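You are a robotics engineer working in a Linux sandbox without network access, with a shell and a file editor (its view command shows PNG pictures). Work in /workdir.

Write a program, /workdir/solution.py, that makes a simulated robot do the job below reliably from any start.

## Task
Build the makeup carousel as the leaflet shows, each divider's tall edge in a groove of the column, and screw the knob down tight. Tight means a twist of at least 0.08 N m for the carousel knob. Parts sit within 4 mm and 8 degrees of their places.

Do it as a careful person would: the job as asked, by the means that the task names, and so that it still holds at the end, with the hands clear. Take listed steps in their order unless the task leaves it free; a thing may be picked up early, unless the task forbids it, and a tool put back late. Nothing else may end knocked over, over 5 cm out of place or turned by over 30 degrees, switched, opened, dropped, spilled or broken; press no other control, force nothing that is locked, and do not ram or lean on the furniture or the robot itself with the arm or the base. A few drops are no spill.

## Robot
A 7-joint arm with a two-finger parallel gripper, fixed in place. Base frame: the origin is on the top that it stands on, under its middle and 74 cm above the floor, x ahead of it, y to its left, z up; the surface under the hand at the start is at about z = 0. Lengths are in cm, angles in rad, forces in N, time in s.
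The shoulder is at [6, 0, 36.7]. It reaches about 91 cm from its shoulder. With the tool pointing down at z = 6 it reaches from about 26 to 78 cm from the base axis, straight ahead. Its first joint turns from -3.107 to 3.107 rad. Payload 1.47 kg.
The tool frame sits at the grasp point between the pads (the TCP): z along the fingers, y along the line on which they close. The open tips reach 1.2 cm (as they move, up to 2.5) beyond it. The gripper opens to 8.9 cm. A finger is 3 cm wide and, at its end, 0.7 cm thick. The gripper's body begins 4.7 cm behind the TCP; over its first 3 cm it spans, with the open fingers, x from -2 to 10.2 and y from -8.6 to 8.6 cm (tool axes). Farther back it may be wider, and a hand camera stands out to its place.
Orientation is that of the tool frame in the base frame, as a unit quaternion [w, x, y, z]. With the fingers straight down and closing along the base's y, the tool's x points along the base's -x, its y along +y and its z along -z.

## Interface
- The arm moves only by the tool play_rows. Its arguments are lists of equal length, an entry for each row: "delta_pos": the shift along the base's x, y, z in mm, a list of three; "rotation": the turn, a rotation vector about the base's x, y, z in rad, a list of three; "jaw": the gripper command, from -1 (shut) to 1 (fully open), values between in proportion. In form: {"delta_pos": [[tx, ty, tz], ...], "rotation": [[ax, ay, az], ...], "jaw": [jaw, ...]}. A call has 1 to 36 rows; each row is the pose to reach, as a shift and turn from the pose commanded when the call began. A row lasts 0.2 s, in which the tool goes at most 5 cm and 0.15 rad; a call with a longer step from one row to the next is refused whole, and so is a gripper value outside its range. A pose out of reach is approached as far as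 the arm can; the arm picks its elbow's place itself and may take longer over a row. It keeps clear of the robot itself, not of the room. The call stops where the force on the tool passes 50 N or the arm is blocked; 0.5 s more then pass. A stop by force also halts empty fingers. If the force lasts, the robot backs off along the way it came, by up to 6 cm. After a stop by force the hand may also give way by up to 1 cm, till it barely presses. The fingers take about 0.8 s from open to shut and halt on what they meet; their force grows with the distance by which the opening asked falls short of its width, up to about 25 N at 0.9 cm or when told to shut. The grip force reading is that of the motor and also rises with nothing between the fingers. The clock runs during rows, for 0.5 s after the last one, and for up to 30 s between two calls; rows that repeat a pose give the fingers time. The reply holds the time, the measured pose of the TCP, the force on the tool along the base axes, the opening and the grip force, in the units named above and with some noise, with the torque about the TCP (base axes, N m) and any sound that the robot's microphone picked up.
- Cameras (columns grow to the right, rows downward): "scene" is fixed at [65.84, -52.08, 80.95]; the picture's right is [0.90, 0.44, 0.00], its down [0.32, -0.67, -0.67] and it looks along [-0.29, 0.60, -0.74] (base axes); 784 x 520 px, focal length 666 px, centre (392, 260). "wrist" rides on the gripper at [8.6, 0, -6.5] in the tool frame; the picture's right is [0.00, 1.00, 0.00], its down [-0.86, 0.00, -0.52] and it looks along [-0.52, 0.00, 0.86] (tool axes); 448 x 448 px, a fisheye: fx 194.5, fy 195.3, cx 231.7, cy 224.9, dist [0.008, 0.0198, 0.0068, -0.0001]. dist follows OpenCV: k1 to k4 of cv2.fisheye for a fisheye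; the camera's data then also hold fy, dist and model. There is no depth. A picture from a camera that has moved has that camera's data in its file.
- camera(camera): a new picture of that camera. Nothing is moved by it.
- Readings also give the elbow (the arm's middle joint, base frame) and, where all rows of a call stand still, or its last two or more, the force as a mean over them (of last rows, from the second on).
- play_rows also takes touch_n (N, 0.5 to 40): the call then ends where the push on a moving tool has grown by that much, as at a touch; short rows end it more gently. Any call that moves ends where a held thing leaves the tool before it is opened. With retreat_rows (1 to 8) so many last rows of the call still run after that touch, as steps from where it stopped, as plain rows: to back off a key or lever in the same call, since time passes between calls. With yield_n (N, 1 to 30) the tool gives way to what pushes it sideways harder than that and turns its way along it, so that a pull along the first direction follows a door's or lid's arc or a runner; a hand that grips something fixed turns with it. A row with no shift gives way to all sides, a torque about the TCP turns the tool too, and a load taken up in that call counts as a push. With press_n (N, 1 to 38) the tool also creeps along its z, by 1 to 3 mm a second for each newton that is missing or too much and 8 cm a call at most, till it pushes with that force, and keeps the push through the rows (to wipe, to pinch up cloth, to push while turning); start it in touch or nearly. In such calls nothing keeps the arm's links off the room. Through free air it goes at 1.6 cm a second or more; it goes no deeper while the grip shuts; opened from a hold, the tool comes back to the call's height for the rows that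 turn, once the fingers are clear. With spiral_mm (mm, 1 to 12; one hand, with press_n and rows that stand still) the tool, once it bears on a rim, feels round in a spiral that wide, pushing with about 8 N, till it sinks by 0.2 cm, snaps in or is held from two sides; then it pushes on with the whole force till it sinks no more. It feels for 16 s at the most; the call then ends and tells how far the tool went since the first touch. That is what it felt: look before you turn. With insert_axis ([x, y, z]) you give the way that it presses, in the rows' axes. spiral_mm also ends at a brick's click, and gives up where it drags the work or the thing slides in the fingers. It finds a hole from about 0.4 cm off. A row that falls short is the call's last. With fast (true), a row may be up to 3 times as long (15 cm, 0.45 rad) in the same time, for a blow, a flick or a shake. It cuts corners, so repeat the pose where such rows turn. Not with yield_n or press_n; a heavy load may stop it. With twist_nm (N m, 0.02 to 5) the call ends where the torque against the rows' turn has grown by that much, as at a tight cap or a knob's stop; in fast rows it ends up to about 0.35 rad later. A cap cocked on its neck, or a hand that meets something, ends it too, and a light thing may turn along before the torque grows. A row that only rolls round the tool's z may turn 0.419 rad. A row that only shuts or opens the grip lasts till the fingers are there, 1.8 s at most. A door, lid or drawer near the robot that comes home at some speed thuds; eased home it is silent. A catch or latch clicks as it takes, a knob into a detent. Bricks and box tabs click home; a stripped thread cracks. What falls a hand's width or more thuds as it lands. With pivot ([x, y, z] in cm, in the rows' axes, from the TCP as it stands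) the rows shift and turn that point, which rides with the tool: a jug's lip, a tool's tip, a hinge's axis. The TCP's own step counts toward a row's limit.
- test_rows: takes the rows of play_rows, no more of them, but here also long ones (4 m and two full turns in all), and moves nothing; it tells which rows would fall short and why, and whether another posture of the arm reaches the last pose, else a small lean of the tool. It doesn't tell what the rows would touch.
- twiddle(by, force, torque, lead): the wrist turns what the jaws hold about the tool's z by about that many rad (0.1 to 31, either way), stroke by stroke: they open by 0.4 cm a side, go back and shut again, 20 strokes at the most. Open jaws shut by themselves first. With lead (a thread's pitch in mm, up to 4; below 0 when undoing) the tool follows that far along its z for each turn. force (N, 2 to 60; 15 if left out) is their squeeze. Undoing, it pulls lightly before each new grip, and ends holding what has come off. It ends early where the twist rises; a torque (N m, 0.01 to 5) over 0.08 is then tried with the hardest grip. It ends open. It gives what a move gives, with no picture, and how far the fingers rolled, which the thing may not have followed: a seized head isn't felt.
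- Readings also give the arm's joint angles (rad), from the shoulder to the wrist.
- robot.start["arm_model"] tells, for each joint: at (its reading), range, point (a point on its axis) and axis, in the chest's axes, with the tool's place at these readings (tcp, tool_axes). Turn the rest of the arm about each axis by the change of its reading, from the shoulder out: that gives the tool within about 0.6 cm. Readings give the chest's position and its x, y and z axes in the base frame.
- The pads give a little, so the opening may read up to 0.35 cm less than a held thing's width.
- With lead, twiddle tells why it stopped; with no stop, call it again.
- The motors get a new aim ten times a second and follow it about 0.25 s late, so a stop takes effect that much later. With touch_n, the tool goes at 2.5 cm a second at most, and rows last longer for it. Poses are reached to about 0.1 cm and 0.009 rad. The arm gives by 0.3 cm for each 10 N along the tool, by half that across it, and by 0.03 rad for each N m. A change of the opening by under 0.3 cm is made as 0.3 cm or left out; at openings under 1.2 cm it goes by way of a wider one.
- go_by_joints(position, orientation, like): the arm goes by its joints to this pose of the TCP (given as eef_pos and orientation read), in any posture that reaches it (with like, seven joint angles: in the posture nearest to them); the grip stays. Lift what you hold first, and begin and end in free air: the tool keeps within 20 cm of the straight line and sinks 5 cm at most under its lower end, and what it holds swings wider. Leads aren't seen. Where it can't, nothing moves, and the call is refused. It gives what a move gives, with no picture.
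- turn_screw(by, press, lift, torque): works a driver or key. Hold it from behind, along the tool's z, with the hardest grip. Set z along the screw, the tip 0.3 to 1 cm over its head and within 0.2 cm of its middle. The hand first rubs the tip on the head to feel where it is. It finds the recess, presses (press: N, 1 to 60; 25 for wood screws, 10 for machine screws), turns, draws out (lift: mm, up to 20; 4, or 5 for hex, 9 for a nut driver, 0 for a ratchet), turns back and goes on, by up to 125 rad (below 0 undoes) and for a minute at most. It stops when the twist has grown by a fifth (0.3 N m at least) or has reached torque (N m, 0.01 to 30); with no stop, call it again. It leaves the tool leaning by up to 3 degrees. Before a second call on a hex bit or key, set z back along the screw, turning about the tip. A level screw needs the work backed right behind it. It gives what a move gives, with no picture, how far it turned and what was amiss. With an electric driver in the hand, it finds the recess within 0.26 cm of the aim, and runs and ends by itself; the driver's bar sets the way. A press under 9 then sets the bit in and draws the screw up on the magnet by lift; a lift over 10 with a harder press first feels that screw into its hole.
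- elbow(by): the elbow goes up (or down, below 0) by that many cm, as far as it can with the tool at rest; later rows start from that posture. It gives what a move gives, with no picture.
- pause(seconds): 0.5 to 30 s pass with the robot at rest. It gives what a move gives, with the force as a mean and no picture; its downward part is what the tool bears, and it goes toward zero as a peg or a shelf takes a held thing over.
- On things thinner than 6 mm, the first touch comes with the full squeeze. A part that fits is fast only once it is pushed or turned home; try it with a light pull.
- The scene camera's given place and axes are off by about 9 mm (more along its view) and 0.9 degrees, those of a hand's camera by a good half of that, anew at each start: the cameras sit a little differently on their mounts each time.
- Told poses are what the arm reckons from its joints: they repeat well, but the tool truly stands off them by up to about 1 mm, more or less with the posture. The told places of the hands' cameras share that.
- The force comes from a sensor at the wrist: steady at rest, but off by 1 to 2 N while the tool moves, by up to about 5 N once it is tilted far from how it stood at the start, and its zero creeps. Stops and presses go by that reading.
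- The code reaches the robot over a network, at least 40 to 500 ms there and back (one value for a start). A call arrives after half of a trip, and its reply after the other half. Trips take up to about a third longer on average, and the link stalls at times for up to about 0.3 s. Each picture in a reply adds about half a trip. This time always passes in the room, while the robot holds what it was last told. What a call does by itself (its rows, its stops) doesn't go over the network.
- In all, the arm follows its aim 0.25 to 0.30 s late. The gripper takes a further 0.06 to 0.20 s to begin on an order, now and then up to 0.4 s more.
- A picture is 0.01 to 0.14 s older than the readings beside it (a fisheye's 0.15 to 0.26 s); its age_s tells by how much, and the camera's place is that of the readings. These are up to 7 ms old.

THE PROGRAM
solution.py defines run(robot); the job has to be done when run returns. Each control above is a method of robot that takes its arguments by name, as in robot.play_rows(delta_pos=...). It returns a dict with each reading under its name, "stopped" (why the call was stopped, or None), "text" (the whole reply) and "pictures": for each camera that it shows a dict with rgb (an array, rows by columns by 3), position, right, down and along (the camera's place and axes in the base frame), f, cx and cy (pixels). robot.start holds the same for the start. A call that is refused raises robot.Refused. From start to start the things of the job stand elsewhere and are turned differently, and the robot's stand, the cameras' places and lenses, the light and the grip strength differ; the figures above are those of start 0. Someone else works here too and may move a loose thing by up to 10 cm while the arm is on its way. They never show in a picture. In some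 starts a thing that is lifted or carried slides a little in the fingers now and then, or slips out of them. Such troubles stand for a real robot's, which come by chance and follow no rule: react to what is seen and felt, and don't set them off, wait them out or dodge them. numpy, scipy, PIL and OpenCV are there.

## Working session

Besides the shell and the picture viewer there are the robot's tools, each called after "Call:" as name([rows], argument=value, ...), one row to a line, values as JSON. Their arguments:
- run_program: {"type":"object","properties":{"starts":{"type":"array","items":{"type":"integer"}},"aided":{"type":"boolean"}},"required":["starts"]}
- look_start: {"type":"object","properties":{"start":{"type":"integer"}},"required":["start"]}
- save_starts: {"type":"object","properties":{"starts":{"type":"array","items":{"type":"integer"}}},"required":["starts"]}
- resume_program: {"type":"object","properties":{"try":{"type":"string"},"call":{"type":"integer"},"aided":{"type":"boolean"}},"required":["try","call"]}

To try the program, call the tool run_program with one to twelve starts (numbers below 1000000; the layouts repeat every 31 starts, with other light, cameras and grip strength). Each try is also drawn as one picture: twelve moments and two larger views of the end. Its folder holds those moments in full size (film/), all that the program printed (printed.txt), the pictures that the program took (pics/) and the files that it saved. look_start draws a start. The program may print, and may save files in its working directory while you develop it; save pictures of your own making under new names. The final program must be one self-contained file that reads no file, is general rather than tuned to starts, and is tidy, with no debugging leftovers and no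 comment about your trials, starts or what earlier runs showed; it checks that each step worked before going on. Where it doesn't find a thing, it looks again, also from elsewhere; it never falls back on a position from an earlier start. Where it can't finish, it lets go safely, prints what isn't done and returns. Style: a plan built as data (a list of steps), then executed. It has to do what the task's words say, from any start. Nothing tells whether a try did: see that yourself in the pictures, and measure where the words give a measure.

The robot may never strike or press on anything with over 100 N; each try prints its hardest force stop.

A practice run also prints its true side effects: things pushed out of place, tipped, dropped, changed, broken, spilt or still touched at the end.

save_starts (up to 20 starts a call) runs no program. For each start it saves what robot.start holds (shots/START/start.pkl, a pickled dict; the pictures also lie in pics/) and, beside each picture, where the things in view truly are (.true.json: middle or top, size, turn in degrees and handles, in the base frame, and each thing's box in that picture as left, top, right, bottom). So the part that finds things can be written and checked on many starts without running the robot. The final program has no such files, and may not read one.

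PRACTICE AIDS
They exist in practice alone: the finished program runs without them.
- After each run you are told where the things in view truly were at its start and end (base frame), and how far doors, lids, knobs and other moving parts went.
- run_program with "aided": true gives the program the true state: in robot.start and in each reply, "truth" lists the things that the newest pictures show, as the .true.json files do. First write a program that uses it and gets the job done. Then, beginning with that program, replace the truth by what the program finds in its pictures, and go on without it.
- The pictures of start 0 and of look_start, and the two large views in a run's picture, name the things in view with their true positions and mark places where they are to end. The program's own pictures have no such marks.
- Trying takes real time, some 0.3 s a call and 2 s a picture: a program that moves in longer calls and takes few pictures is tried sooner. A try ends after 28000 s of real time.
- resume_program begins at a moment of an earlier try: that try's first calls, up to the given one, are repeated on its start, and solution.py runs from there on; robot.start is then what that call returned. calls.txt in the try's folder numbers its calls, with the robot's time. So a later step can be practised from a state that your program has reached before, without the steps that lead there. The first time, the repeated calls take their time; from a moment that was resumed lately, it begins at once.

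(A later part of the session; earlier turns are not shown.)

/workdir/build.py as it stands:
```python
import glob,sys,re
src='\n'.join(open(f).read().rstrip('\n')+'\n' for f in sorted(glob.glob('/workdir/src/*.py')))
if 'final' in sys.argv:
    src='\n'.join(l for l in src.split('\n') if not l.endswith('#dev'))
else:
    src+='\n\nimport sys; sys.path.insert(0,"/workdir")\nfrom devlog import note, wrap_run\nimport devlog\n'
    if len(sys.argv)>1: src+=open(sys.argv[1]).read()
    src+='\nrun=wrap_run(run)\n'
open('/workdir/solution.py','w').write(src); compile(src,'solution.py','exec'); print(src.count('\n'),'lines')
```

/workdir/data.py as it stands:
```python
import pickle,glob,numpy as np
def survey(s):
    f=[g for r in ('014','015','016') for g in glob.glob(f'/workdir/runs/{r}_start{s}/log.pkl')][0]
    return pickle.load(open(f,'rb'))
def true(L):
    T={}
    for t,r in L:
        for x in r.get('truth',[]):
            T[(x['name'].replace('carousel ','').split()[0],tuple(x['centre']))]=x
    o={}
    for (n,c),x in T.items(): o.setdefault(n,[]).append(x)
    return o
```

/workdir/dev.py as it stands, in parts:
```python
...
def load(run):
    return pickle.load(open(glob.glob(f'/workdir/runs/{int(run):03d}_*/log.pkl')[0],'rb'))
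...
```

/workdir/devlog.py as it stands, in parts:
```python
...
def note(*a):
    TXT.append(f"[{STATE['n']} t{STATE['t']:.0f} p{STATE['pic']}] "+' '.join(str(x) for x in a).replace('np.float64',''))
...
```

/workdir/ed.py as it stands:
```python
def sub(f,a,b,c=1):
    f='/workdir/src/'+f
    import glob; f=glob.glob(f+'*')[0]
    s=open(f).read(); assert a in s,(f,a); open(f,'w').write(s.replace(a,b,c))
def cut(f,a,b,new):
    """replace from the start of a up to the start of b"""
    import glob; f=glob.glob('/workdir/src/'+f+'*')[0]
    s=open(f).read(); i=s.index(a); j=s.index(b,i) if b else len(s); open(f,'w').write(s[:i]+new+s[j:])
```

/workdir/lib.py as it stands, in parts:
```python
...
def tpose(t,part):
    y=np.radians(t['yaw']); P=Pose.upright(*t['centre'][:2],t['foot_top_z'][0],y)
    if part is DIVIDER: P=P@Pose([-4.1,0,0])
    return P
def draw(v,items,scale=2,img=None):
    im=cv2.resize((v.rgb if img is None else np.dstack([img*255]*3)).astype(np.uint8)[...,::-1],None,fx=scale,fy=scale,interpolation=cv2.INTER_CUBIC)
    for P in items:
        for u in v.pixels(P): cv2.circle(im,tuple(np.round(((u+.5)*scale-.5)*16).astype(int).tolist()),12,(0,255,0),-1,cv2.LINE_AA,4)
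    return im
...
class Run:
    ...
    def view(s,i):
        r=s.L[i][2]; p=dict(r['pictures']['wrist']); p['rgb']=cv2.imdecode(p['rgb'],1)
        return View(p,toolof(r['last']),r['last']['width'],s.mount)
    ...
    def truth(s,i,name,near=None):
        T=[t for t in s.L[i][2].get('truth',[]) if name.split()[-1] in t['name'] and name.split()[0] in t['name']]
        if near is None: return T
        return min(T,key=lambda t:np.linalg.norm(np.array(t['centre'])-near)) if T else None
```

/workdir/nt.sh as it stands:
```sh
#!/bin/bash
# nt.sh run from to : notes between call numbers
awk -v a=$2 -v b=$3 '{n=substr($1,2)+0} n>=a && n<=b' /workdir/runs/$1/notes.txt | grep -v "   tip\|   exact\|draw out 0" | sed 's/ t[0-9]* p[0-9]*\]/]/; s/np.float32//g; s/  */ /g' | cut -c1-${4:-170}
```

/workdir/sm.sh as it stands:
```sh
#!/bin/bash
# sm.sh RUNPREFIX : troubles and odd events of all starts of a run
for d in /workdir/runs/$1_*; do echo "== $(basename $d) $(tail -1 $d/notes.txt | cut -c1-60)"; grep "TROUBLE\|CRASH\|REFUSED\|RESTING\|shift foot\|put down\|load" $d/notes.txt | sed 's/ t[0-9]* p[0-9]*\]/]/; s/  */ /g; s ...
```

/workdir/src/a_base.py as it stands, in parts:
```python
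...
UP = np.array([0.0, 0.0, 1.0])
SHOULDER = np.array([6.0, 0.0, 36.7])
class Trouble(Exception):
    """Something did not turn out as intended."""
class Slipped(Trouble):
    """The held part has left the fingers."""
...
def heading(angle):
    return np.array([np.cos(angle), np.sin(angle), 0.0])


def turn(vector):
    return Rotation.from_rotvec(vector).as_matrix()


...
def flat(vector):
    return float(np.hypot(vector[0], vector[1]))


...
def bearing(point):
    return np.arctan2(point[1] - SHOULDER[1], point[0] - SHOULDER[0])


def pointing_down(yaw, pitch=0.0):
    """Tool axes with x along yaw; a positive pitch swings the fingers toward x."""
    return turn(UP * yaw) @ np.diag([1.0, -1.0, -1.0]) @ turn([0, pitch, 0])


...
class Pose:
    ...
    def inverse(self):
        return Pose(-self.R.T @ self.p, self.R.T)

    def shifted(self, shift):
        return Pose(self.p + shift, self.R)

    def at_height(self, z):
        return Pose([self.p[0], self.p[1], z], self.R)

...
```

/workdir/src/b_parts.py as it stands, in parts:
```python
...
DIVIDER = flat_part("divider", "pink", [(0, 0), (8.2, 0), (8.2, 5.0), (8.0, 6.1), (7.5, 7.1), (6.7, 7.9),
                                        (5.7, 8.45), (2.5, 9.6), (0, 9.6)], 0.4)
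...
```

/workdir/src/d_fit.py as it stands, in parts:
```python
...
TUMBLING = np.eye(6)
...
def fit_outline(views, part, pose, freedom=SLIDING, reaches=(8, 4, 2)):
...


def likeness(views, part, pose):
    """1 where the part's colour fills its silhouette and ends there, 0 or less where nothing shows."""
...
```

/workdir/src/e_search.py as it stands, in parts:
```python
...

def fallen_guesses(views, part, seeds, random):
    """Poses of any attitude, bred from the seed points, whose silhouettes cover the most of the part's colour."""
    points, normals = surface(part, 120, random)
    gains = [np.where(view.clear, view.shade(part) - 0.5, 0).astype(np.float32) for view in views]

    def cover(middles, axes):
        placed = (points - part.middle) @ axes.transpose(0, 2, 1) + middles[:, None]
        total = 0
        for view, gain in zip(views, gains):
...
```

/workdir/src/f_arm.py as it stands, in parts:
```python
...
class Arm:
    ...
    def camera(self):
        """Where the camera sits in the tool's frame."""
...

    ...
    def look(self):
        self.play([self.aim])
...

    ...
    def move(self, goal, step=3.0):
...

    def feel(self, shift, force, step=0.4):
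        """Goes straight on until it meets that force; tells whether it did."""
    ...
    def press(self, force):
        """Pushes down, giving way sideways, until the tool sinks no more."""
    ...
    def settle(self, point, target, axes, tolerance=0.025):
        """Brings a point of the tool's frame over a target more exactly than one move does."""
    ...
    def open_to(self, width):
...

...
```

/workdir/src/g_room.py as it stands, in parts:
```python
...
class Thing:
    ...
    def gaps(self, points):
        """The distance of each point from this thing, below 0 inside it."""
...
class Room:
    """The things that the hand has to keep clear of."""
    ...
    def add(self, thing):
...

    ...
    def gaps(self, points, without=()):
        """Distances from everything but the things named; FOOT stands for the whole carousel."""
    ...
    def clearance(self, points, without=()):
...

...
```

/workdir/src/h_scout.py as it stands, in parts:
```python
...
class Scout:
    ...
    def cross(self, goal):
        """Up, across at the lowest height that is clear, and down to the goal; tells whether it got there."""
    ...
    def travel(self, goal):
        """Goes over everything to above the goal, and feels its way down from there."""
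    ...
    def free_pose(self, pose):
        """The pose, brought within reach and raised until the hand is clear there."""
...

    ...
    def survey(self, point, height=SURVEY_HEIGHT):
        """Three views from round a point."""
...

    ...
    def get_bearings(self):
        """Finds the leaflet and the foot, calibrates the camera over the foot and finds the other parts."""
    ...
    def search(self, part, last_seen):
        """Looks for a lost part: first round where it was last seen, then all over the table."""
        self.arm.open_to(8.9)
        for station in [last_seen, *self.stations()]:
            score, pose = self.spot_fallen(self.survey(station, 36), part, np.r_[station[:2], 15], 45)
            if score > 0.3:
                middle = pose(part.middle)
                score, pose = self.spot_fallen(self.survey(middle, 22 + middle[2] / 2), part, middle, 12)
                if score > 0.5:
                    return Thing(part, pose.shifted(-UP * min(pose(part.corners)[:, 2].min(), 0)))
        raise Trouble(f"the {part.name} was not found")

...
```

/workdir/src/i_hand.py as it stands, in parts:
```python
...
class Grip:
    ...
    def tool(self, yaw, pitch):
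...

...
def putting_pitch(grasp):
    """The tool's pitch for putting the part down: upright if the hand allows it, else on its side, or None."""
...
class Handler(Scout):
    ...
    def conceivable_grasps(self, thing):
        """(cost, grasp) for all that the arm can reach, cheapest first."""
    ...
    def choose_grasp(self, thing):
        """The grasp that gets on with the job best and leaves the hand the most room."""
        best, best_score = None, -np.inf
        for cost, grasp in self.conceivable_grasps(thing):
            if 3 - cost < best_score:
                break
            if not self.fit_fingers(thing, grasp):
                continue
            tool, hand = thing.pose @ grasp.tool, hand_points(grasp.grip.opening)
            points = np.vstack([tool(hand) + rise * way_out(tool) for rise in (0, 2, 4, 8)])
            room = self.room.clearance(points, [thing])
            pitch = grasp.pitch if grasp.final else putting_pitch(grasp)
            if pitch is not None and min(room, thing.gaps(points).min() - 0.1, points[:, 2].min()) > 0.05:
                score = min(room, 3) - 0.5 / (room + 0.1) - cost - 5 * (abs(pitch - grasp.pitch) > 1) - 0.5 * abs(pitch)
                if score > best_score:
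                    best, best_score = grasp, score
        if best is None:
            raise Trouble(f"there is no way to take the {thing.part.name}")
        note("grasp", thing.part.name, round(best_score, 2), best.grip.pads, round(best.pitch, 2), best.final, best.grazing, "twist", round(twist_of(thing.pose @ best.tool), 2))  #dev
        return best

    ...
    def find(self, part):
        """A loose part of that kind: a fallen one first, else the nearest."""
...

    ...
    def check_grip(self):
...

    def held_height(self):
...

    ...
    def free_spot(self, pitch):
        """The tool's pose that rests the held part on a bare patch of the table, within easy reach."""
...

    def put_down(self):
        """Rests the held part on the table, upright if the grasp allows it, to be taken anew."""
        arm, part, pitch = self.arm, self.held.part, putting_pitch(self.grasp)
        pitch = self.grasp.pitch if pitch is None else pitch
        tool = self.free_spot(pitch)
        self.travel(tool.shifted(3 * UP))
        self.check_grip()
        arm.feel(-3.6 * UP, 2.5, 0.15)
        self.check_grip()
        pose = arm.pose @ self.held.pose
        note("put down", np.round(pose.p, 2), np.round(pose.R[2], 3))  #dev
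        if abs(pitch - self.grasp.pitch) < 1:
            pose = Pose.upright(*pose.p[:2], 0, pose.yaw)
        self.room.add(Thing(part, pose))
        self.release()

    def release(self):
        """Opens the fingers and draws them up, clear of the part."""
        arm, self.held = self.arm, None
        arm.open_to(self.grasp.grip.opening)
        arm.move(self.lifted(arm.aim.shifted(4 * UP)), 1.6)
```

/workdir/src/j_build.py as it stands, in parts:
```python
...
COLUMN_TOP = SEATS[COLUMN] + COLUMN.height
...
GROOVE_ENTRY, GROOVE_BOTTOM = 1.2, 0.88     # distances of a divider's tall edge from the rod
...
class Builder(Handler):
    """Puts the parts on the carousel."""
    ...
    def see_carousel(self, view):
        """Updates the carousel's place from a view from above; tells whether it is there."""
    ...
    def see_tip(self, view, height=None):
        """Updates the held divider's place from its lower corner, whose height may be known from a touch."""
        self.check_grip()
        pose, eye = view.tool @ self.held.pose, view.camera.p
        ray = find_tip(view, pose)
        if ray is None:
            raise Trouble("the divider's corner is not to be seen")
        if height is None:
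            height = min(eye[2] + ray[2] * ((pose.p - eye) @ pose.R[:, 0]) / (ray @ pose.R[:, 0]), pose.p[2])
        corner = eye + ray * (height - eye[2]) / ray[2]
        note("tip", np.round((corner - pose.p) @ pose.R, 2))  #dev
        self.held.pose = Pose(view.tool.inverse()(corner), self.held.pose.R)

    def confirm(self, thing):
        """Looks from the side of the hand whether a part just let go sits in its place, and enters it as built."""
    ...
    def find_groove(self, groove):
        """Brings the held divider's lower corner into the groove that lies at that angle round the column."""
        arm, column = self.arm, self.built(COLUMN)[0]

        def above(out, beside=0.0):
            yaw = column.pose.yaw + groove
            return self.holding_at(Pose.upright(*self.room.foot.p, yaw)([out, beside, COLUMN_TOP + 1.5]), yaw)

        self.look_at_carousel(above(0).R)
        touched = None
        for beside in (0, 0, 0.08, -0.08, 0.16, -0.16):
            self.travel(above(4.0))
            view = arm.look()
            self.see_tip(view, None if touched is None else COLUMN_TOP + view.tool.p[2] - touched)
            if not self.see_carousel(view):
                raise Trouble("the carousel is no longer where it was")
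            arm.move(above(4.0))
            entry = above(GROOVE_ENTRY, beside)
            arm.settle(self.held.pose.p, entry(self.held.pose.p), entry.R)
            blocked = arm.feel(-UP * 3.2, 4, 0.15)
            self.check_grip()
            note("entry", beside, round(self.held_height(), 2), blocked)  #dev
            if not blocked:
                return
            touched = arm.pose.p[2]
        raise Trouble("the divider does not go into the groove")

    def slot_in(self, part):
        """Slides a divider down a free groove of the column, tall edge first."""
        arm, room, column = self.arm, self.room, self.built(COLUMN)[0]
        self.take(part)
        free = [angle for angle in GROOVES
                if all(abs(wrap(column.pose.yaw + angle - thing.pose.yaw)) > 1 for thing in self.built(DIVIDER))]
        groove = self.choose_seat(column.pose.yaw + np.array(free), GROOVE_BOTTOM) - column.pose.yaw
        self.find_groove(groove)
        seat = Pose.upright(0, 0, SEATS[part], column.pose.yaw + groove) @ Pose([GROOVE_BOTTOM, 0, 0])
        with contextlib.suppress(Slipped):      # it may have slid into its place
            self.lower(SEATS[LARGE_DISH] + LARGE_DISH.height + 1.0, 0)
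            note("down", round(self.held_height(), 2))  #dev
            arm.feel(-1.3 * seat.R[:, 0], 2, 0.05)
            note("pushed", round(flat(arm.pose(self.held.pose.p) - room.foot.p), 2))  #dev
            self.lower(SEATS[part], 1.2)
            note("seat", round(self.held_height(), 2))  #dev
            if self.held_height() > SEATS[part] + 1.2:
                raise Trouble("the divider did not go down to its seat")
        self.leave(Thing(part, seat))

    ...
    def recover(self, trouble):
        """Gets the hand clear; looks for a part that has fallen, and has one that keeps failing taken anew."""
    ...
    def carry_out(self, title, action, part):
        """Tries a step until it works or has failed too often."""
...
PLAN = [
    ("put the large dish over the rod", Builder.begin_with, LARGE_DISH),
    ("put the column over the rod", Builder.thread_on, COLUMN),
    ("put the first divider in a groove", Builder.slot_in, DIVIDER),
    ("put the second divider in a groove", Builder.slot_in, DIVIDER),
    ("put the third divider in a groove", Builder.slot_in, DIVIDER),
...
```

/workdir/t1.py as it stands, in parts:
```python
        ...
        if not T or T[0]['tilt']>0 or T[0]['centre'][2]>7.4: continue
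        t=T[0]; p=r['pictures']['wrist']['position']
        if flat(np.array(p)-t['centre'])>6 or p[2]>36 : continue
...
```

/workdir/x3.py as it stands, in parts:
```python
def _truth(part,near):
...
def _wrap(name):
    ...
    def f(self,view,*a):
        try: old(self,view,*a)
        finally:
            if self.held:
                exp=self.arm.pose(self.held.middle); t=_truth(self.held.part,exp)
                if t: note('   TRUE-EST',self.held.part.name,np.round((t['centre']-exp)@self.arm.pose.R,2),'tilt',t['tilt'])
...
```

Call:
run_program(starts=[8,21,29,30,1,5,7,10], aided=true)

```text
start 8: the program ran to its end; ended at 951 s after 445 calls; force stops 0; side effects: none; picture: runs/025_start8/film.png
truly, at the start (base frame, cm): carousel foot middle [47.3, 3.3, 7.1], turned 83.0 degrees; large carousel dish middle [24.4, 15.4, 1.4], turned -176.0 degrees; grooved column middle [29.4, 33.8, 5.0], turned -142.0 degrees; carousel divider middle [69.0, 15.7, 5.4], turned -86.0 degrees; carousel divider middle [74.0, 16.0, 5.4], turned -86.0 degrees; carousel divider middle [79.0, 16.3, 5.4], turned -86.0 degrees; small carousel dish middle [45.6, 30.3, 1.2], turned 30.0 degrees; carousel knob middle [66.6, 4.9, 1.7], turned 69.0 degrees; leaflet middle [47.1, 51.5, 13.3], turned 0.0 degrees
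truly, at the end (base frame, cm): carousel foot middle [47.4, 3.3, 7.1], turned 83.0 degrees; large carousel dish middle [47.4, 3.2, 3.2], turned -102.0 degrees; grooved column middle [47.3, 3.3, 7.2], turned -156.0 degrees; carousel divider middle [42.3, 3.6, 7.0], turned 177.0 degrees; carousel divider middle [49.4, -1.4, 7.0], turned -65.0 degrees; carousel divider middle [29.7, 33.0, 0.2], turned 82.0 degrees; small carousel dish middle [45.6, 30.3, 1.2], turned 30.0 degrees; carousel knob middle [66.6, 4.9, 1.7], turned 69.0 degrees; leaflet middle [47.1, 51.5, 13.3], turned 0.0 degrees
put the large dish over the rod: the large dish has moved
put the large dish over the rod: the large dish was no longer where it had been
put the third divider in a groove: it slipped out of the fingers
put the third divider in a groove: it slipped out of the fingers
put the third divider in a groove: the divider has moved
put the third divider in a groove: it slipped out of the fingers
put the third divider in a groove: it slipped out of the fingers
put the third divider in a groove: it slipped out of the fingers
put the third divider in a groove: the divider was no longer where it had been
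put the third divider in a groove: the divider has moved
put the third divider in a groove: it slipped out of the fingers
Stopping because it slipped out of the fingers. Not done: put the third divider in a groove; put the small dish over the rod; set the knob on the rod; screw the knob down tight.

start 21: the program ran to its end; ended at 1062 s after 417 calls; force stops 0; side effects: none; picture: runs/025_start21/film.png
truly, at the start (base frame, cm): carousel foot middle [52.6, -17.3, 7.1], turned 74.0 degrees; large carousel dish middle [28.3, -10.7, 1.4], turned 156.0 degrees; grooved column middle [43.0, 11.5, 5.0], turned -143.0 degrees; carousel divider middle [72.5, -7.9, 5.4], turned -111.0 degrees; carousel divider middle [77.2, -9.7, 5.4], turned -111.0 degrees; carousel divider middle [81.8, -11.5, 5.4], turned -111.0 degrees; small carousel dish middle [77.2, 6.2, 1.2], turned -62.0 degrees; carousel knob middle [57.9, 7.3, 1.7], turned -45.0 degrees; leaflet middle [49.7, 26.3, 13.3], turned 0.0 degrees
truly, at the end (base frame, cm): large carousel dish middle [52.6, -17.3, 3.2], turned 159.0 degrees; grooved column middle [52.6, -17.2, 7.2], turned 173.0 degrees; carousel divider middle [48.6, -14.2, 7.0], turned 143.0 degrees; carousel divider middle [52.0, -22.2, 7.0], turned -97.0 degrees; carousel divider middle [37.0, 10.6, 0.2], turned 163.0 degrees; small carousel dish middle [77.2, 6.2, 1.2], turned -62.0 degrees; carousel knob middle [57.9, 7.3, 1.7], turned -45.0 degrees; leaflet middle [49.7, 26.3, 13.3], turned 0.0 degrees; slotted block middle [76.8, -9.6, 1.1], turned -21.0 degrees
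put the third divider in a groove: the divider was no longer where it had been
put the third divider in a groove: the fingers did not close on the divider
put the third divider in a groove: the divider was no longer where it had been
put the third divider in a groove: the fingers did not close on the divider
put the third divider in a groove: the divider was no longer where it had been
put the third divider in a groove: it slipped out of the fingers
put the third divider in a groove: it slipped out of the fingers
put the third divider in a groove: the divider was no longer where it had been
put the third divider in a groove: it slipped out of the fingers
Stopping because it slipped out of the fingers. Not done: put the third divider in a groove; put the small dish over the rod; set the knob on the rod; screw the knob down tight.

start 29: the program ran to its end; ended at 728 s after 312 calls; force stops 0; side effects: none; picture: runs/025_start29/film.png
truly, at the start (base frame, cm): carousel foot middle [42.4, 25.3, 7.1], turned 132.0 degrees; large carousel dish middle [30.8, 0.5, 1.4], turned -163.0 degrees; grooved column middle [28.0, 32.0, 5.0], turned -32.0 degrees; carousel divider middle [62.2, 29.9, 5.4], turned -48.0 degrees; carousel divider middle [65.9, 33.2, 5.4], turned -48.0 degrees; carousel divider middle [69.6, 36.5, 5.4], turned -48.0 degrees; small carousel dish middle [54.8, 46.7, 1.2], turned 4.0 degrees; carousel knob middle [20.8, 26.4, 1.7], turned -115.0 degrees; leaflet middle [20.9, 47.7, 13.3], turned 49.0 degrees
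truly, at the end (base frame, cm): large carousel dish middle [42.3, 25.4, 3.2], turned -120.0 degrees; grooved column middle [42.3, 25.3, 7.2], turned -101.0 degrees; carousel divider middle [39.1, 21.4, 7.0], turned -129.0 degrees; carousel divider middle [40.7, 30.1, 7.0], turned 109.0 degrees; carousel divider middle [47.2, 24.3, 7.0], turned -12.0 degrees; small carousel dish middle [42.3, 25.3, 13.4], turned -3.0 degrees; carousel knob middle [42.3, 25.3, 14.7], turned -66.0 degrees; slotted block middle [65.8, 33.1, 1.1], turned 42.0 degrees; leaflet middle [20.9, 47.7, 13.3], turned 49.0 degrees
The carousel is built and its knob is tight.

start 30: the program ran to its end; ended at 861 s after 352 calls; force stops 0; side effects: none; picture: runs/025_start30/film.png
truly, at the start (base frame, cm): carousel foot middle [37.7, 8.0, 7.1], turned 160.0 degrees; large carousel dish middle [15.8, 21.8, 1.4], turned 134.0 degrees; grooved column middle [33.7, 39.3, 5.0], turned 57.0 degrees; carousel divider middle [35.9, -18.1, 5.4], turned -141.0 degrees; carousel divider middle [39.1, -22.0, 5.4], turned -141.0 degrees; carousel divider middle [42.2, -25.9, 5.4], turned -141.0 degrees; small carousel dish middle [56.3, -9.6, 1.2], turned 66.0 degrees; carousel knob middle [45.8, 19.4, 1.7], turned -81.0 degrees; leaflet middle [58.6, 27.5, 13.3], turned -45.0 degrees
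truly, at the end (base frame, cm): large carousel dish middle [37.6, 7.9, 3.2], turned 61.0 degrees; carousel divider middle [33.4, 5.2, 7.0], turned -147.0 degrees; carousel divider middle [37.3, 13.0, 7.0], turned 94.0 degrees; carousel divider middle [42.1, 5.6, 7.0], turned -27.0 degrees; small carousel dish middle [37.6, 7.9, 13.4], turned 70.0 degrees; carousel knob middle [37.7, 8.0, 14.7], turned -93.0 degrees; leaflet middle [58.6, 27.5, 13.3], turned -45.0 degrees; slotted block middle [39.1, -22.0, 1.1], turned -51.0 degrees
put the small dish over the rod: it slipped out of the fingers
The carousel is built and its knob is tight.

start 1: the program ran to its end; ended at 738 s after 305 calls; force stops 0; side effects: none; picture: runs/025_start1/film.png
truly, at the start (base frame, cm): carousel foot middle [48.1, -9.7, 7.1], turned -140.0 degrees; large carousel dish middle [28.8, 4.8, 1.4], turned 134.0 degrees; grooved column middle [42.5, 20.8, 5.0], turned 29.0 degrees; carousel divider middle [34.0, -26.5, 5.4], turned -98.0 degrees; carousel divider middle [39.0, -27.2, 5.4], turned -98.0 degrees; carousel divider middle [43.9, -27.9, 5.4], turned -98.0 degrees; small carousel dish middle [63.3, -32.2, 1.2], turned -73.0 degrees; carousel knob middle [27.0, -17.4, 1.7], turned -5.0 degrees; slotted block middle [39.0, -27.2, 1.1], turned -8.0 degrees
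truly, at the end (base frame, cm): large carousel dish middle [48.1, -9.8, 3.2], turned 169.0 degrees; carousel divider middle [43.0, -10.2, 7.0], turned -175.0 degrees; carousel divider middle [50.9, -13.8, 7.0], turned -55.0 degrees; small carousel dish middle [48.0, -9.7, 13.4], turned -70.0 degrees; carousel knob middle [48.1, -9.8, 14.7], turned 21.0 degrees; slotted block middle [38.9, -27.2, 1.1], turned -8.0 degrees; leaflet middle [70.7, 5.8, 13.3], turned -43.0 degrees
The carousel is built and its knob is tight.

start 5: the program ran to its end; ended at 587 s after 318 calls; force stops 0; side effects: none; picture: runs/025_start5/film.png
truly, at the start (base frame, cm): carousel foot middle [33.7, -32.6, 7.1], turned -128.0 degrees; large carousel dish middle [27.9, -6.0, 1.4], turned 126.0 degrees; grooved column middle [50.4, -3.6, 5.0], turned 68.0 degrees; carousel divider middle [16.5, -39.8, 5.4], turned 164.0 degrees; carousel divider middle [15.2, -44.6, 5.4], turned 164.0 degrees; carousel divider middle [13.8, -49.4, 5.4], turned 164.0 degrees; small carousel dish middle [42.6, -57.1, 1.2], turned 10.0 degrees; carousel knob middle [46.5, -18.0, 1.7], turned 84.0 degrees; leaflet middle [64.1, -35.0, 13.3], turned -89.0 degrees
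truly, at the end (base frame, cm): carousel foot middle [33.7, -32.6, 7.1], turned -128.0 degrees; large carousel dish middle [33.7, -32.7, 3.2], turned 95.0 degrees; grooved column middle [33.7, -32.7, 7.2], turned 15.0 degrees; carousel divider middle [32.2, -27.8, 7.0], turned 108.0 degrees; carousel divider middle [30.3, -36.3, 7.0], turned -132.0 degrees; carousel divider middle [44.6, -10.6, 0.2], turned -120.0 degrees; small carousel dish middle [42.6, -57.1, 1.2], turned 10.0 degrees; carousel knob middle [46.5, -18.0, 1.7], turned 84.0 degrees; leaflet middle [64.1, -35.0, 13.3], turned -89.0 degrees
put the third divider in a groove: the divider did not go down to its seat
put the third divider in a groove: the divider's corner is not to be seen
put the third divider in a groove: the divider's corner is not to be seen
put the third divider in a groove: the divider was no longer where it had been
put the third divider in a groove: it slipped out of the fingers
put the third divider in a groove: the divider was no longer where it had been
put the third divider in a groove: there is no way to take the divider
put the third divider in a groove: there is no way to take the divider
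put the third divider in a groove: there is no way to take the divider
Stopping because there is no way to take the divider. Not done: put the third divider in a groove; put the small dish over the rod; set the knob on the rod; screw the knob down tight.

start 7: the program ran to its end; ended at 692 s after 294 calls; force stops 0; side effects: none; picture: runs/025_start7/film.png
truly, at the start (base frame, cm): carousel foot middle [31.3, -19.5, 7.1], turned -158.0 degrees; large carousel dish middle [38.5, 10.4, 1.4], turned 129.0 degrees; grooved column middle [33.9, 29.3, 5.0], turned -139.0 degrees; carousel divider middle [48.1, -5.3, 5.4], turned -149.0 degrees; carousel divider middle [50.7, -9.6, 5.4], turned -149.0 degrees; carousel divider middle [53.3, -13.9, 5.4], turned -149.0 degrees; small carousel dish middle [75.6, -8.8, 1.2], turned 150.0 degrees; carousel knob middle [57.2, -27.6, 1.7], turned -72.0 degrees; slotted block middle [50.7, -9.6, 1.1], turned -59.0 degrees
truly, at the end (base frame, cm): large carousel dish middle [31.2, -19.6, 3.2], turned 107.0 degrees; carousel divider middle [29.2, -24.2, 7.0], turned -113.0 degrees; carousel divider middle [36.2, -19.0, 7.0], turned 7.0 degrees; small carousel dish middle [31.2, -19.6, 13.4], turned 118.0 degrees; carousel knob middle [31.3, -19.5, 14.7], turned -72.0 degrees; slotted block middle [50.6, -9.4, 1.1], turned -58.0 degrees
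The carousel is built and its knob is tight.

start 10: the program ran to its end; ended at 716 s after 312 calls; force stops 0; side effects: none; picture: runs/025_start10/film.png
truly, at the start (base frame, cm): carousel foot middle [33.6, -25.9, 7.1], turned 40.0 degrees; large carousel dish middle [43.1, -2.3, 1.4], turned -131.0 degrees; grooved column middle [57.7, -8.8, 5.0], turned 31.0 degrees; carousel divider middle [55.5, -20.6, 5.4], turned -159.0 degrees; carousel divider middle [57.3, -25.3, 5.4], turned -159.0 degrees; carousel divider middle [59.1, -30.0, 5.4], turned -159.0 degrees; small carousel dish middle [75.4, -18.1, 1.2], turned 45.0 degrees; carousel knob middle [64.9, -40.4, 1.7], turned 150.0 degrees; leaflet middle [71.9, 11.8, 13.3], turned -44.0 degrees
truly, at the end (base frame, cm): large carousel dish middle [35.3, -19.5, 3.2], turned -159.0 degrees; carousel divider middle [33.6, -24.2, 7.0], turned -111.0 degrees; carousel divider middle [40.3, -18.6, 7.0], turned 10.0 degrees; small carousel dish middle [35.3, -19.5, 13.4], turned 29.0 degrees; carousel knob middle [35.4, -19.5, 14.7], turned 157.0 degrees; slotted block middle [57.2, -25.2, 1.1], turned -68.0 degrees
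The carousel is built and its knob is tight.
```

```bash
cd /workdir && f(){ n=$(grep "STEP put the third" runs/$1/notes.txt | head -1 | sed 's/\[\([0-9]*\).*/\1/'); ./nt.sh $1 $n 999 $2 | grep -v "STEP\|matches\|straighten" | sed 's/array//g' | head -$3; }; f 025_start8 210 62
```

```text
[206] confirm divider [ 0.02 -0. -0.39] 0.81
[206] grasp divider -1.72 (0, -4.1, 5.3) 0.16 False False twist -0.16
[210] examine divider [-0.24 0.1 -0. ] 0.91
[214] hover [ 0.05 0.03 -0. ] 0.9
[216] gripped 8.24 [ 0.02 -0.03 0.06]
[217] spot [30.1 17.9 5.8] 13.0 0.16
[218] << play_rows heard: thud | stopped in row 33: the held thing left the tool; the commanded pose is now the measured one
[218] TROUBLE it slipped out of the fingers
[239] RESTING divider [([42.3, 3.6, 7.0], 0, [2.2, 11.8]), ([49.4, -1.4, 7.0], 0, [2.2, 11.8]), ([35.2, 12.6, 0.2], 90, [0.0, 0.4])] EST (([35.13, 12.61, 0.33]), ([ 0.03, -1. , 0. ]))
[239] grasp divider -2.98 (0, -4.1, 5.3) 1.26 False True twist 2.41
[244] examine divider [0.14 0.02 0. ] 0.98
[248] hover [-0.49 0.1 -0. ] 0.64
[252] << play_rows stopped in row 1: the held thing left the tool; the commanded pose is now the measured one
[252] TROUBLE it slipped out of the fingers
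[254] grasp divider -3.2 (0, -4.1, 5.3) 1.26 False True twist 2.42
[258] examine divider [ 1.98 3.71 -0. ] 0.98
[262] hover [-0.51 0.19 0. ] 0.59
[262] TROUBLE the divider has moved
[264] grasp divider -2.99 (0, -4.1, 5.3) 1.26 False True twist 2.28
[268] examine divider [ 0.03 0.06 -0. ] 0.98
[272] hover [-0.43 0.14 0. ] 0.61
[276] gripped 8.13 [-0.16 -0.26 -0.09]
[277] spot [26.6 29.5 5.5] 11.2 1.26
[278] << play_rows heard: thud | stopped in row 20: the held thing left the tool; the commanded pose is now the measured one
[278] TROUBLE it slipped out of the fingers
[299] RESTING divider [([42.3, 3.6, 7.0], 0, [2.2, 11.8]), ([49.4, -1.4, 7.0], 0, [2.2, 11.8]), ([23.8, 2.3, 0.2], 90, [0.0, 0.4])] EST (([23.73, 2.43, 0.3 ]), ([0.01, 1. , 0.02]))
[299] grasp divider -9.22 (0, 4.1, 5.3) 2.2 False True twist 2.59
[303] examine divider [-0.21 -0.07 -0. ] 0.97
[307] hover [-0.01 0.06 0. ] 0.97
[311] gripped 8.24 [-0.01 0.03 0.02]
[312] spot [28.5 19.8 2.1] 13.0 0.63
[317] << play_rows heard: thud | stopped in row 11: the held thing left the tool; the commanded pose is now the measured one
[317] TROUBLE it slipped out of the fingers
[338] RESTING divider [([42.3, 3.6, 7.0], 0, [2.2, 11.8]), ([49.4, -1.4, 7.0], 0, [2.2, 11.8]), ([29.5, 18.8, 0.2], 90, [0.0, 0.4])] EST (([29.42, 18.83, 0.27]), ([0.01, 1. , 0.01]))
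[338] grasp divider -3.99 (0, 4.1, 5.3) 1.26 False True twist 1.27
[342] examine divider [ 0.08 -0.08 0. ] 0.97
[346] hover [-0.26 0.33 0. ] 0.59
[350] gripped 8.13 [-0. 0. 0.03]
[351] spot [26.6 29.5 5.5] 10.9 1.26
[352] << play_rows stopped in row 8: the held thing left the tool; the commanded pose is now the measured one
[352] TROUBLE it slipped out of the fingers
[373] RESTING divider [([42.3, 3.6, 7.0], 0, [2.2, 11.8]), ([49.4, -1.4, 7.0], 0, [2.2, 11.8]), ([32.8, 18.7, 0.2], 90, [0.0, 0.4])] EST (([32.8 , 18.72, 0.23]), ([ 0. , 1. , -0.01]))
[373] grasp divider -3.29 (0, 4.1, 5.3) 1.26 False True twist 1.73
[377] examine divider [ 0.07 -0. 0. ] 0.97
[381] hover [-0.33 0.18 0. ] 0.72
[385] gripped 8.15 [ 0.03 -0.02 -0.01]
[386] spot [28.9 27.8 5.4] 10.6 1.26
[390] put down [29.34 23.31 0.03] [-0.001 0.001 1. ]
[392] grasp divider 2.11 (-3.6, 0, 7.0) -0.16 True False twist -2.72
[397] examine divider [1.38 0.55 0. ] 0.1
[405] << play_rows out of reach, approached as far as the arm can: row 14 (row 14: joint 6, 7 at its end (1 is at the shoulder); short by 0.3 cm and 0.14 rad)
[406] << play_rows out of reach, approached as far as the arm can: row 1 (row 1: joint 6, 7 at its end (1 is at the shoulder); short by 0.9 cm and 0.0 rad)
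[419] RESTING divider [([42.3, 3.6, 7.0], 0, [2.2, 11.8]), ([49.4, -1.4, 7.0], 0, [2.2, 11.8]), ([28.7, 28.7, 0.2], 90, [0.0, 0.4])] EST (([28.6 , 28.68, 0.29]), ([ 0.02, -1. , 0. ]))
[419] TROUBLE the divider was no longer where it had been
[421] grasp divider -3.38 (0, -4.1, 5.3) 1.1 False True twist 2.13
[426] examine divider [0.1 0.05 0. ] 0.96
[430] hover [-0.54 -0.04 0. ] 0.66
[430] TROUBLE the divider has moved
[432] grasp divider -3.36 (0, -4.1, 5.3) 1.26 False True twist 2.13
[436] examine divider [-0.04 0.01 0. ] 0.98
[440] hover [-0.44 -0.01 0. ] 0.74
[444] << play_rows stopped in row 1: the held thing left the tool; the commanded pose is now the measured one
```

```bash
cd /workdir && f(){ n=$(grep "STEP put the third" runs/$1/notes.txt | head -1 | sed 's/\[\([0-9]*\).*/\1/'); ./nt.sh $1 $n 999 $2 | grep -v "STEP\|matches\|straighten" | sed 's/array//g' | head -$3; }; f 025_start21 210 32; echo; f 025_start5 200 52
```

```text
[167] confirm divider [-0. -0. -0.09] 0.8
[167] grasp divider -2.4 (0, -4.1, 5.3) 0.31 False False twist -0.2
[171] examine divider [-0.29 0.11 -0. ] 0.88
[175] hover [0.03 0.06 0. ] 0.89
[177] gripped 8.31 [-0. 0.05 0.02]
[178] spot [35.8 -3.5 5.7] 13.0 0.31
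[183] put down [39.77 -2.62 0.42] [-0. -0.009 1. ]
[185] grasp divider 2.89 (-3.6, 0, 7.0) 0.0 True False twist 0.37
[191] examine divider [1.32 0.99 0. ] 0.24
[210] RESTING divider [([48.6, -14.2, 7.0], 0, [2.2, 11.8]), ([52.0, -22.2, 7.0], 0, [2.2, 11.8]), ([34.6, 1.6, 0.2], 90, [0.0, 0.4])] EST (([34.58, 1.53, 0.39]), ([0.02, 1. , 0.02]))
[210] TROUBLE the divider was no longer where it had been
[212] grasp divider -3.58 (0, 4.1, 5.3) 1.26 False True twist 1.75
[216] examine divider [-0.01 -0.03 0. ] 0.97
[220] hover [-0.15 0.27 0. ] 0.62
[224] gripped 5.92 [0.29 0.14 0.65]
[224] TROUBLE the fingers did not close on the divider
[226] grasp divider -3.56 (0, 4.1, 5.3) 1.26 False True twist 1.75
[230] examine divider [-0.9 -0.39 0. ] 0.17
[249] RESTING divider [([48.6, -14.2, 7.0], 0, [2.2, 11.8]), ([52.0, -22.2, 7.0], 0, [2.2, 11.8]), ([30.7, 0.2, 0.2], 90, [0.0, 0.4])] EST (([30.72, 0.21, 0.38]), ([0.02, 1. , 0.02]))
[249] TROUBLE the divider was no longer where it had been
[251] grasp divider -3.11 (0, 4.1, 5.3) 1.26 False True twist 1.84
[255] examine divider [-0.02 -0.03 0. ] 0.98
[259] hover [-0.13 0.28 -0. ] 0.61
[263] gripped 5.95 [0.29 0.17 0.66]
[263] TROUBLE the fingers did not close on the divider
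[265] grasp divider -3.2 (0, 4.1, 5.3) 1.26 False True twist 1.85
[269] examine divider [-0.52 -0.29 0. ] 0.12
[288] RESTING divider [([48.6, -14.2, 7.0], 0, [2.2, 11.8]), ([52.0, -22.2, 7.0], 0, [2.2, 11.8]), ([26.9, -1.2, 0.2], 90, [0.0, 0.4])] EST (([26.99, -1.22, 0.35]), ([0.01, 1. , 0.02]))
[288] TROUBLE the divider was no longer where it had been
[290] grasp divider -4.85 (0, -4.1, 5.3) -0.79 False True twist -1.2
[297] examine divider [ 0.03 -0.03 0. ] 0.97
[303] hover [-0.02 -0. -0. ] 0.96

[165] confirm divider [ 0.12 -0. -0.15] 0.81
[165] grasp divider 2.77 (-3.6, 0, 7.0) 0.0 True False twist 1.13
[169] examine divider [-0.08 0.1 -0. ] 0.89
[173] hover [-0.04 0.02 0. ] 0.81
[175] gripped 0.41 [-0.02 0. -0.01]
[180] carousel large dish [-0.04 -0.06 0.02] 1.0 0.63
[180] column [0.07 0.1 2.2 ] 2.6 0.95
[184] tip [-0. -0.03 -4. ]
[184] TRUE-EST divider [ 0.39 -0. -1.59] tilt 0
[184] carousel large dish [-0.06 -0.11 -0.02] 1.0 0.64
[184] column [0.06 0.1 2.2 ] -0.6 0.95
[195] entry 0 10.58 False
[197] load 10.57 [ 0.4 -0.6 -1.9]
[200] load 10.49 [ 0. -0.4 -1.4]
[203] load 10.44 [ 0.6 -0.2 -2.2]
[206] load 10.32 [ 3.9 -0.2 -1.8]
[209] load 10.08 [ 2.3 0.3 -1.9]
[210] down 10.08
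[211] pushed 1.8
[213] load 10.06 [ 0. 0. -0.1]
[216] load 10.05 [ 1.3 -0.3 -0.9]
[219] load 10.01 [ 1.5 -0.2 0.1]
[222] load 9.99 [2.3 0. 1.3]
[225] load 9.71 [0.1 0. 0.4]
[226] seat 9.71
[226] TROUBLE the divider did not go down to its seat
[230] carousel large dish [-0.02 -0.11 0.06] 1.0 0.64
[230] column [-0.03 0. 2.2 ] -8.4 0.96
[234] TRUE-EST divider [ 1.24 0.01 -1.74] tilt 13
[234] TROUBLE the divider's corner is not to be seen
[238] carousel large dish [-0. -0.02 0.07] 1.0 0.61
[238] column [-0.02 0.01 2.2 ] -0.5 0.98
[242] TRUE-EST divider [ 1.17 0.01 -1.75] tilt 13
[242] TROUBLE the divider's corner is not to be seen
[243] spot [41.6 -5.3 12.4] 12.9 0.0
[247] put down [43.42 -2.16 -0.19] [ 0.001 -0.001 1. ]
[249] grasp divider 2.48 (-3.6, 0, 7.0) 0.0 True False twist 1.2
[253] examine divider [ 0.73 0.69 -0. ] 0.32
[272] RESTING divider [([32.2, -27.8, 7.0], 0, [2.2, 11.8]), ([30.3, -36.3, 7.0], 0, [2.2, 11.8]), ([45.9, -8.0, 0.2], 90, [0.0, 0.4])] EST (([45.93, -7.97, 0.42]), ([ 0.03, -1. , 0.02]))
[272] TROUBLE the divider was no longer where it had been
[274] grasp divider -7.26 (0, 4.1, 5.3) -1.57 False True twist 2.81
[278] examine divider [-0.03 -0.05 0. ] 0.98
[282] hover [-0.11 0.13 -0. ] 0.92
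[286] << play_rows stopped in row 1: the held thing left the tool; the commanded pose is now the measured one
[286] TROUBLE it slipped out of the fingers
[288] grasp divider -6.77 (0, 4.1, 5.3) -1.57 False True twist 2.81
[292] examine divider [-0.52 -1.18 0. ] 0.42
[311] RESTING divider [([32.2, -27.8, 7.0], 0, [2.2, 11.8]), ([30.3, -36.3, 7.0], 0, [2.2, 11.8]), ([44.6, -10.6, 0.2], 90, [0.0, 0.4])] EST (([ 44.56, -10.63, 0.34]), ([ 0. , -1. , 0.03]))
[311] TROUBLE the divider was no longer where it had been
[313] TROUBLE there is no way to take the divider
[315] TROUBLE there is no way to take the divider
[317] TROUBLE there is no way to take the divider
```

```bash
cd /workdir && python - <<'EOF'
from lib import *
R=Run('025_start8'); ims=[]
for i in (244,248,214):
    v=R.view(i); t=R.truth(i,'carousel divider',v.tool.p); print(t, np.round(v.camera.p,1))
    ims.append(draw(v,[],1))
cv2.imwrite('tmp/o.png',np.hstack(ims))
class FA: width=8.9
for s in (8,21,29):
    T=true(survey(s)); B=Builder.__new__(Builder); B.room=r=Room(); B.random=np.random.default_rng(0); B.misses=0
    P=max((tpose(t,DIVIDER) for t in T['divider']),key=lambda P:flat(P.p-SHOULDER))
    for d in np.arange(0,8,.5):
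        G=[g for c,g in B.conceivable_grasps(Thing(DIVIDER,P.shifted(-d*heading(bearing(P.p))))) if g.final]
        if G: print(s,d,[round(g.pitch,2) for g in G]); break
EOF
```

```text
{'name': 'carousel divider', 'centre': [42.3, 3.6, 7.0], 'size': [8.2, 0.4, 9.6], 'yaw': 177.0, 'tilt': 0, 'foot_top_z': [2.2, 11.8]} [35.1 12.6 21.4]
{'name': 'carousel divider', 'centre': [35.2, 12.6, 0.2], 'size': [8.2, 0.4, 9.6], 'yaw': 73.0, 'tilt': 90, 'foot_top_z': [0.0, 0.4]} [25.2 15.9  8. ]
{'name': 'carousel divider', 'centre': [78.6, 16.3, 5.4], 'size': [8.2, 0.4, 9.6], 'yaw': -86.0, 'tilt': 0, 'foot_top_z': [0.6, 10.2]} [86.3 16.5 21.8]
8 2.5 [np.float64(0.31), np.float64(0.47)]
21 4.0 [np.float64(0.31), np.float64(0.47)]
29 0.5 [np.float64(-0.31), np.float64(-0.47)]
```

View /workdir/tmp/o.png

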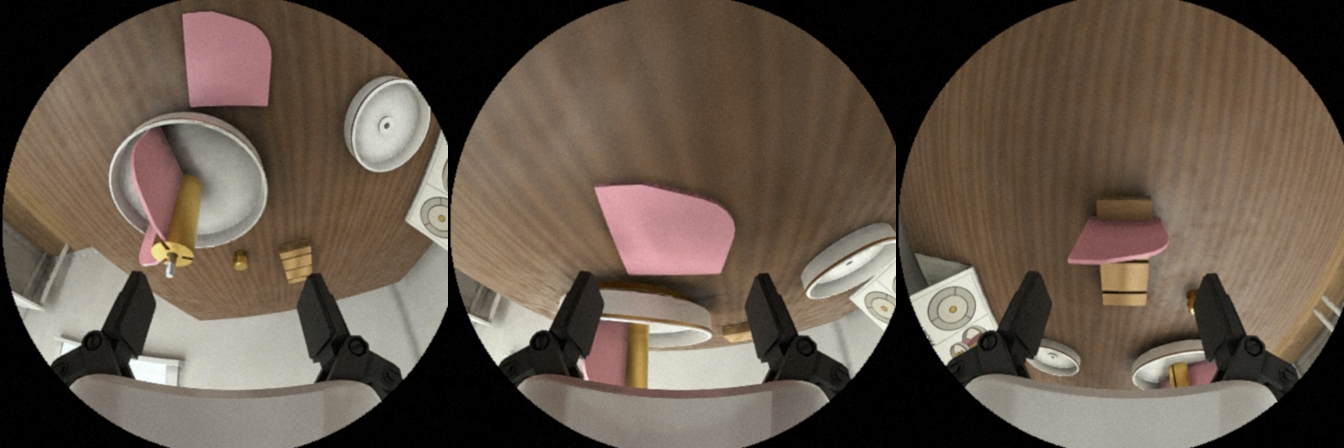

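```bash
cd /workdir && python - <<'EOF'
from ed import *
sub('i_hand','(0, -4.1, 5.3)','(0, -4.1, 3.8)'); sub('i_hand','(0, 4.1, 5.3)','(0, 4.1, 3.8)')
sub('i_hand','''            room = self.room.clearance(points, [thing])
''','''            room = self.room.clearance(points, [thing])
            own = thing.gaps(points) - np.tile(np.where(hand[:, 2] < -4, 0.7, 0.1), 4)
''')
sub('i_hand','min(room, thing.gaps(points).min() - 0.1, points[:, 2].min())','min(room, own.min(), points[:, 2].min())')
sub('e_search','def fallen_guesses','''def rested(part, pose):
    """The pose, laid exactly on the table if the part nearly lies on it with one of its faces."""
    normals = ConvexHull(part.corners).equations[:, :3] @ pose.R.T
    lowest = normals[normals[:, 2].argmin()]
    if lowest[2] < -0.994 and pose(part.corners)[:, 2].min() < 0.5:
        axes = turn(np.cross(lowest, -UP)) @ pose.R
        pose = Pose(pose(part.middle) - axes @ part.middle, axes)
        return pose.shifted(-UP * pose(part.corners)[:, 2].min())
    return pose.shifted(-UP * min(pose(part.corners)[:, 2].min(), 0))


def fallen_guesses''')
sub('h_scout',"Thing(part, pose.shifted(-UP * min(pose(part.corners)[:, 2].min(), 0)))","Thing(part, pose if pose.R[2, 2] == 1 else rested(part, pose))")
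cut('i_hand','    def put_down(self):','    def release(self):','''    def plumb(self):
        """Turns the hand until a divider that it holds by the edges hangs exactly upright."""
        for _ in range(3):
            view = self.arm.look()
            guesses = [view.tool @ Pose(axes=turn([0, swing, 0])) @ self.held.pose for swing in (0, -0.15, 0.15, -0.3, 0.3)]
            pose = max((fit_outline([view], DIVIDER, guess, TUMBLING, (12, 6, 3, 2)) for guess in guesses),
                       key=lambda pose: likeness([view], DIVIDER, pose))
            note("plumb", np.round(np.degrees(pose.R[2, :2]), 1), np.round((pose.p - guesses[0].p) @ view.tool.R, 2), round(likeness([view], DIVIDER, pose), 2))  #dev
            if likeness([view], DIVIDER, pose) < 0.6:
                return
            self.held.pose = view.tool.inverse() @ pose
            self.arm.move(Pose.upright(*pose.p[:2], 1.0, pose.yaw) @ self.held.pose.inverse(), 1)
            if flat(pose.R[2]) < 0.02:
                return

    def put_down(self):
        """Rests the held part on the table, upright if the grasp allows it, to be taken anew."""
        arm, part, pitch = self.arm, self.held.part, putting_pitch(self.grasp)
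        pitch = self.grasp.pitch if pitch is None else pitch
        upright, by_edges = abs(pitch - self.grasp.pitch) < 1, self.grasp.grip.width > 8
        self.travel(self.free_spot(pitch).shifted(3 * UP))
        self.check_grip()
        if upright and by_edges:
            self.plumb()
        arm.feel(-UP * (arm.pose(self.held.corners)[:, 2].min() + 1.5), 2.5, 0.15)
        if upright and part is DIVIDER and not by_edges:
            arm.press(12)       # brings its whole lower edge down, should it have turned in the fingers
        self.check_grip()
        pose = arm.pose @ self.held.pose
        note("put down", np.round(pose.p, 2), np.round(pose.R[2], 3))  #dev
        self.room.add(Thing(part, Pose.upright(*pose.p[:2], 0, pose.yaw) if upright else rested(part, pose)))
        self.release()

''')
cut('j_build','        touched = None\n        for beside','    def slot_in','''        touched = None
        for beside in (0, 0, 0, 0.08, -0.08, 0.16, -0.16):
            self.travel(above(4.0))
            view = arm.look()
            slide = self.see_tip(view, None if touched is None else COLUMN_TOP + view.tool.p[2] - touched)
            if not self.see_carousel(view):
                raise Trouble("the carousel is no longer where it was")
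            arm.move(above(4.0))
            gauging = touched is None and slide > 0.7    # then the corner's height is first felt beside the groove
            entry = above(GROOVE_ENTRY, 0.9 if gauging else beside)
            arm.settle(self.held.pose.p, entry(self.held.pose.p), entry.R, 0.2 if gauging else 0.025)
            blocked = arm.feel(-UP * (3.2 + slide * gauging), 3.5, 0.15)
            self.check_grip()
            note("entry", gauging, beside, round(self.held_height(), 2), blocked)  #dev
            if not blocked and not gauging:
                return
            touched = arm.pose.p[2] if blocked else None
        raise Trouble("the divider does not go into the groove")

''')
sub('j_build','''"""Updates the held divider's place from its lower corner, whose height may be known from a touch."""''','''"""Updates the held divider's place from its lower corner, whose height may be known; tells by how much."""''')
sub('j_build','''        self.held.pose = Pose(view.tool.inverse()(corner), self.held.pose.R)
''','''        self.held.pose = Pose(view.tool.inverse()(corner), self.held.pose.R)
        return np.linalg.norm(corner - pose.p)
''')
s=open('x3.py').read().replace("try: old(self,view,*a)","try: return old(self,view,*a)")
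s+='''
_plumb=Builder.plumb
def plumb(self):
    _plumb(self); self.arm.look(); t=_truth(DIVIDER,self.arm.pose.p)
    if t: note('   TRUE plumb',t['tilt'],t['foot_top_z'],np.round(t['centre']-self.arm.pose(self.held.middle),2))
Builder.plumb=plumb
'''
open('x3.py','w').write(s)
EOF
cat > x4.py <<'EOF'
exec(open('/workdir/x3.py').read())
import json,zlib
JOB=json.load(open('/workdir/tmp/job.json'))
def run(robot):
    """practice harness: lets go of a part on purpose and sees whether the recovery gets it back"""
    B=Builder(robot); arm=B.arm
    rng=np.random.default_rng(zlib.crc32(robot.start['pictures']['wrist']['rgb'].tobytes())+JOB.get('seed',0))
    try:
        B.get_bearings()
        k=JOB['step']
        for st in PLAN[:k]: B.carry_out(*st)
        part=PLAN[k][2]; src=B.find(part).middle
        for n in range(JOB['n']+1):
            B.carry_out('hold %d'%n,Builder.take,part)
            if n: print('recovered',n,B.misses); note('RECOVERED',n)
            if n==JOB['n']: break
            lo,hi=JOB.get('range',[0,1]); u=rng.uniform(lo,hi)
            pt=src+(B.room.foot.p-src)*u+rng.normal(0,1.5,3)*[1,1,0]
            tool=Pose(pt,pointing_down(bearing(pt)+rng.uniform(-2.5,2.5),B.grasp.pitch))
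            tool=tool.shifted((pt-tool(B.held.middle))*[1,1,0])
            try:
                B.travel(B.free_pose(tool.at_height(0)))
                note('DROP at',np.round(arm.pose(B.held.middle)-B.room.foot.p,1))
                arm.open_to(arm.width+.6)
            except Slipped: pass
            B.misses=0
            try: B.recover(Slipped())
            except Trouble as e: print('recover:',e); note('TROUBLE',e)
        if JOB.get('finish'):
            for st in PLAN[k:k+JOB['finish']]: B.carry_out(*st)
            print('finished')
    except (Trouble,robot.Refused) as e: print('GAVE UP',e)
EOF
echo '{"step":2,"n":3,"range":[0.15,0.6]}' > tmp/job.json; python build.py x4.py; sed -i 's/TROUBLE\\|/TROUBLE\\|DROP\\|RECOVERED\\|plumb\\|/' sm.sh
```

```text
1778 lines
```

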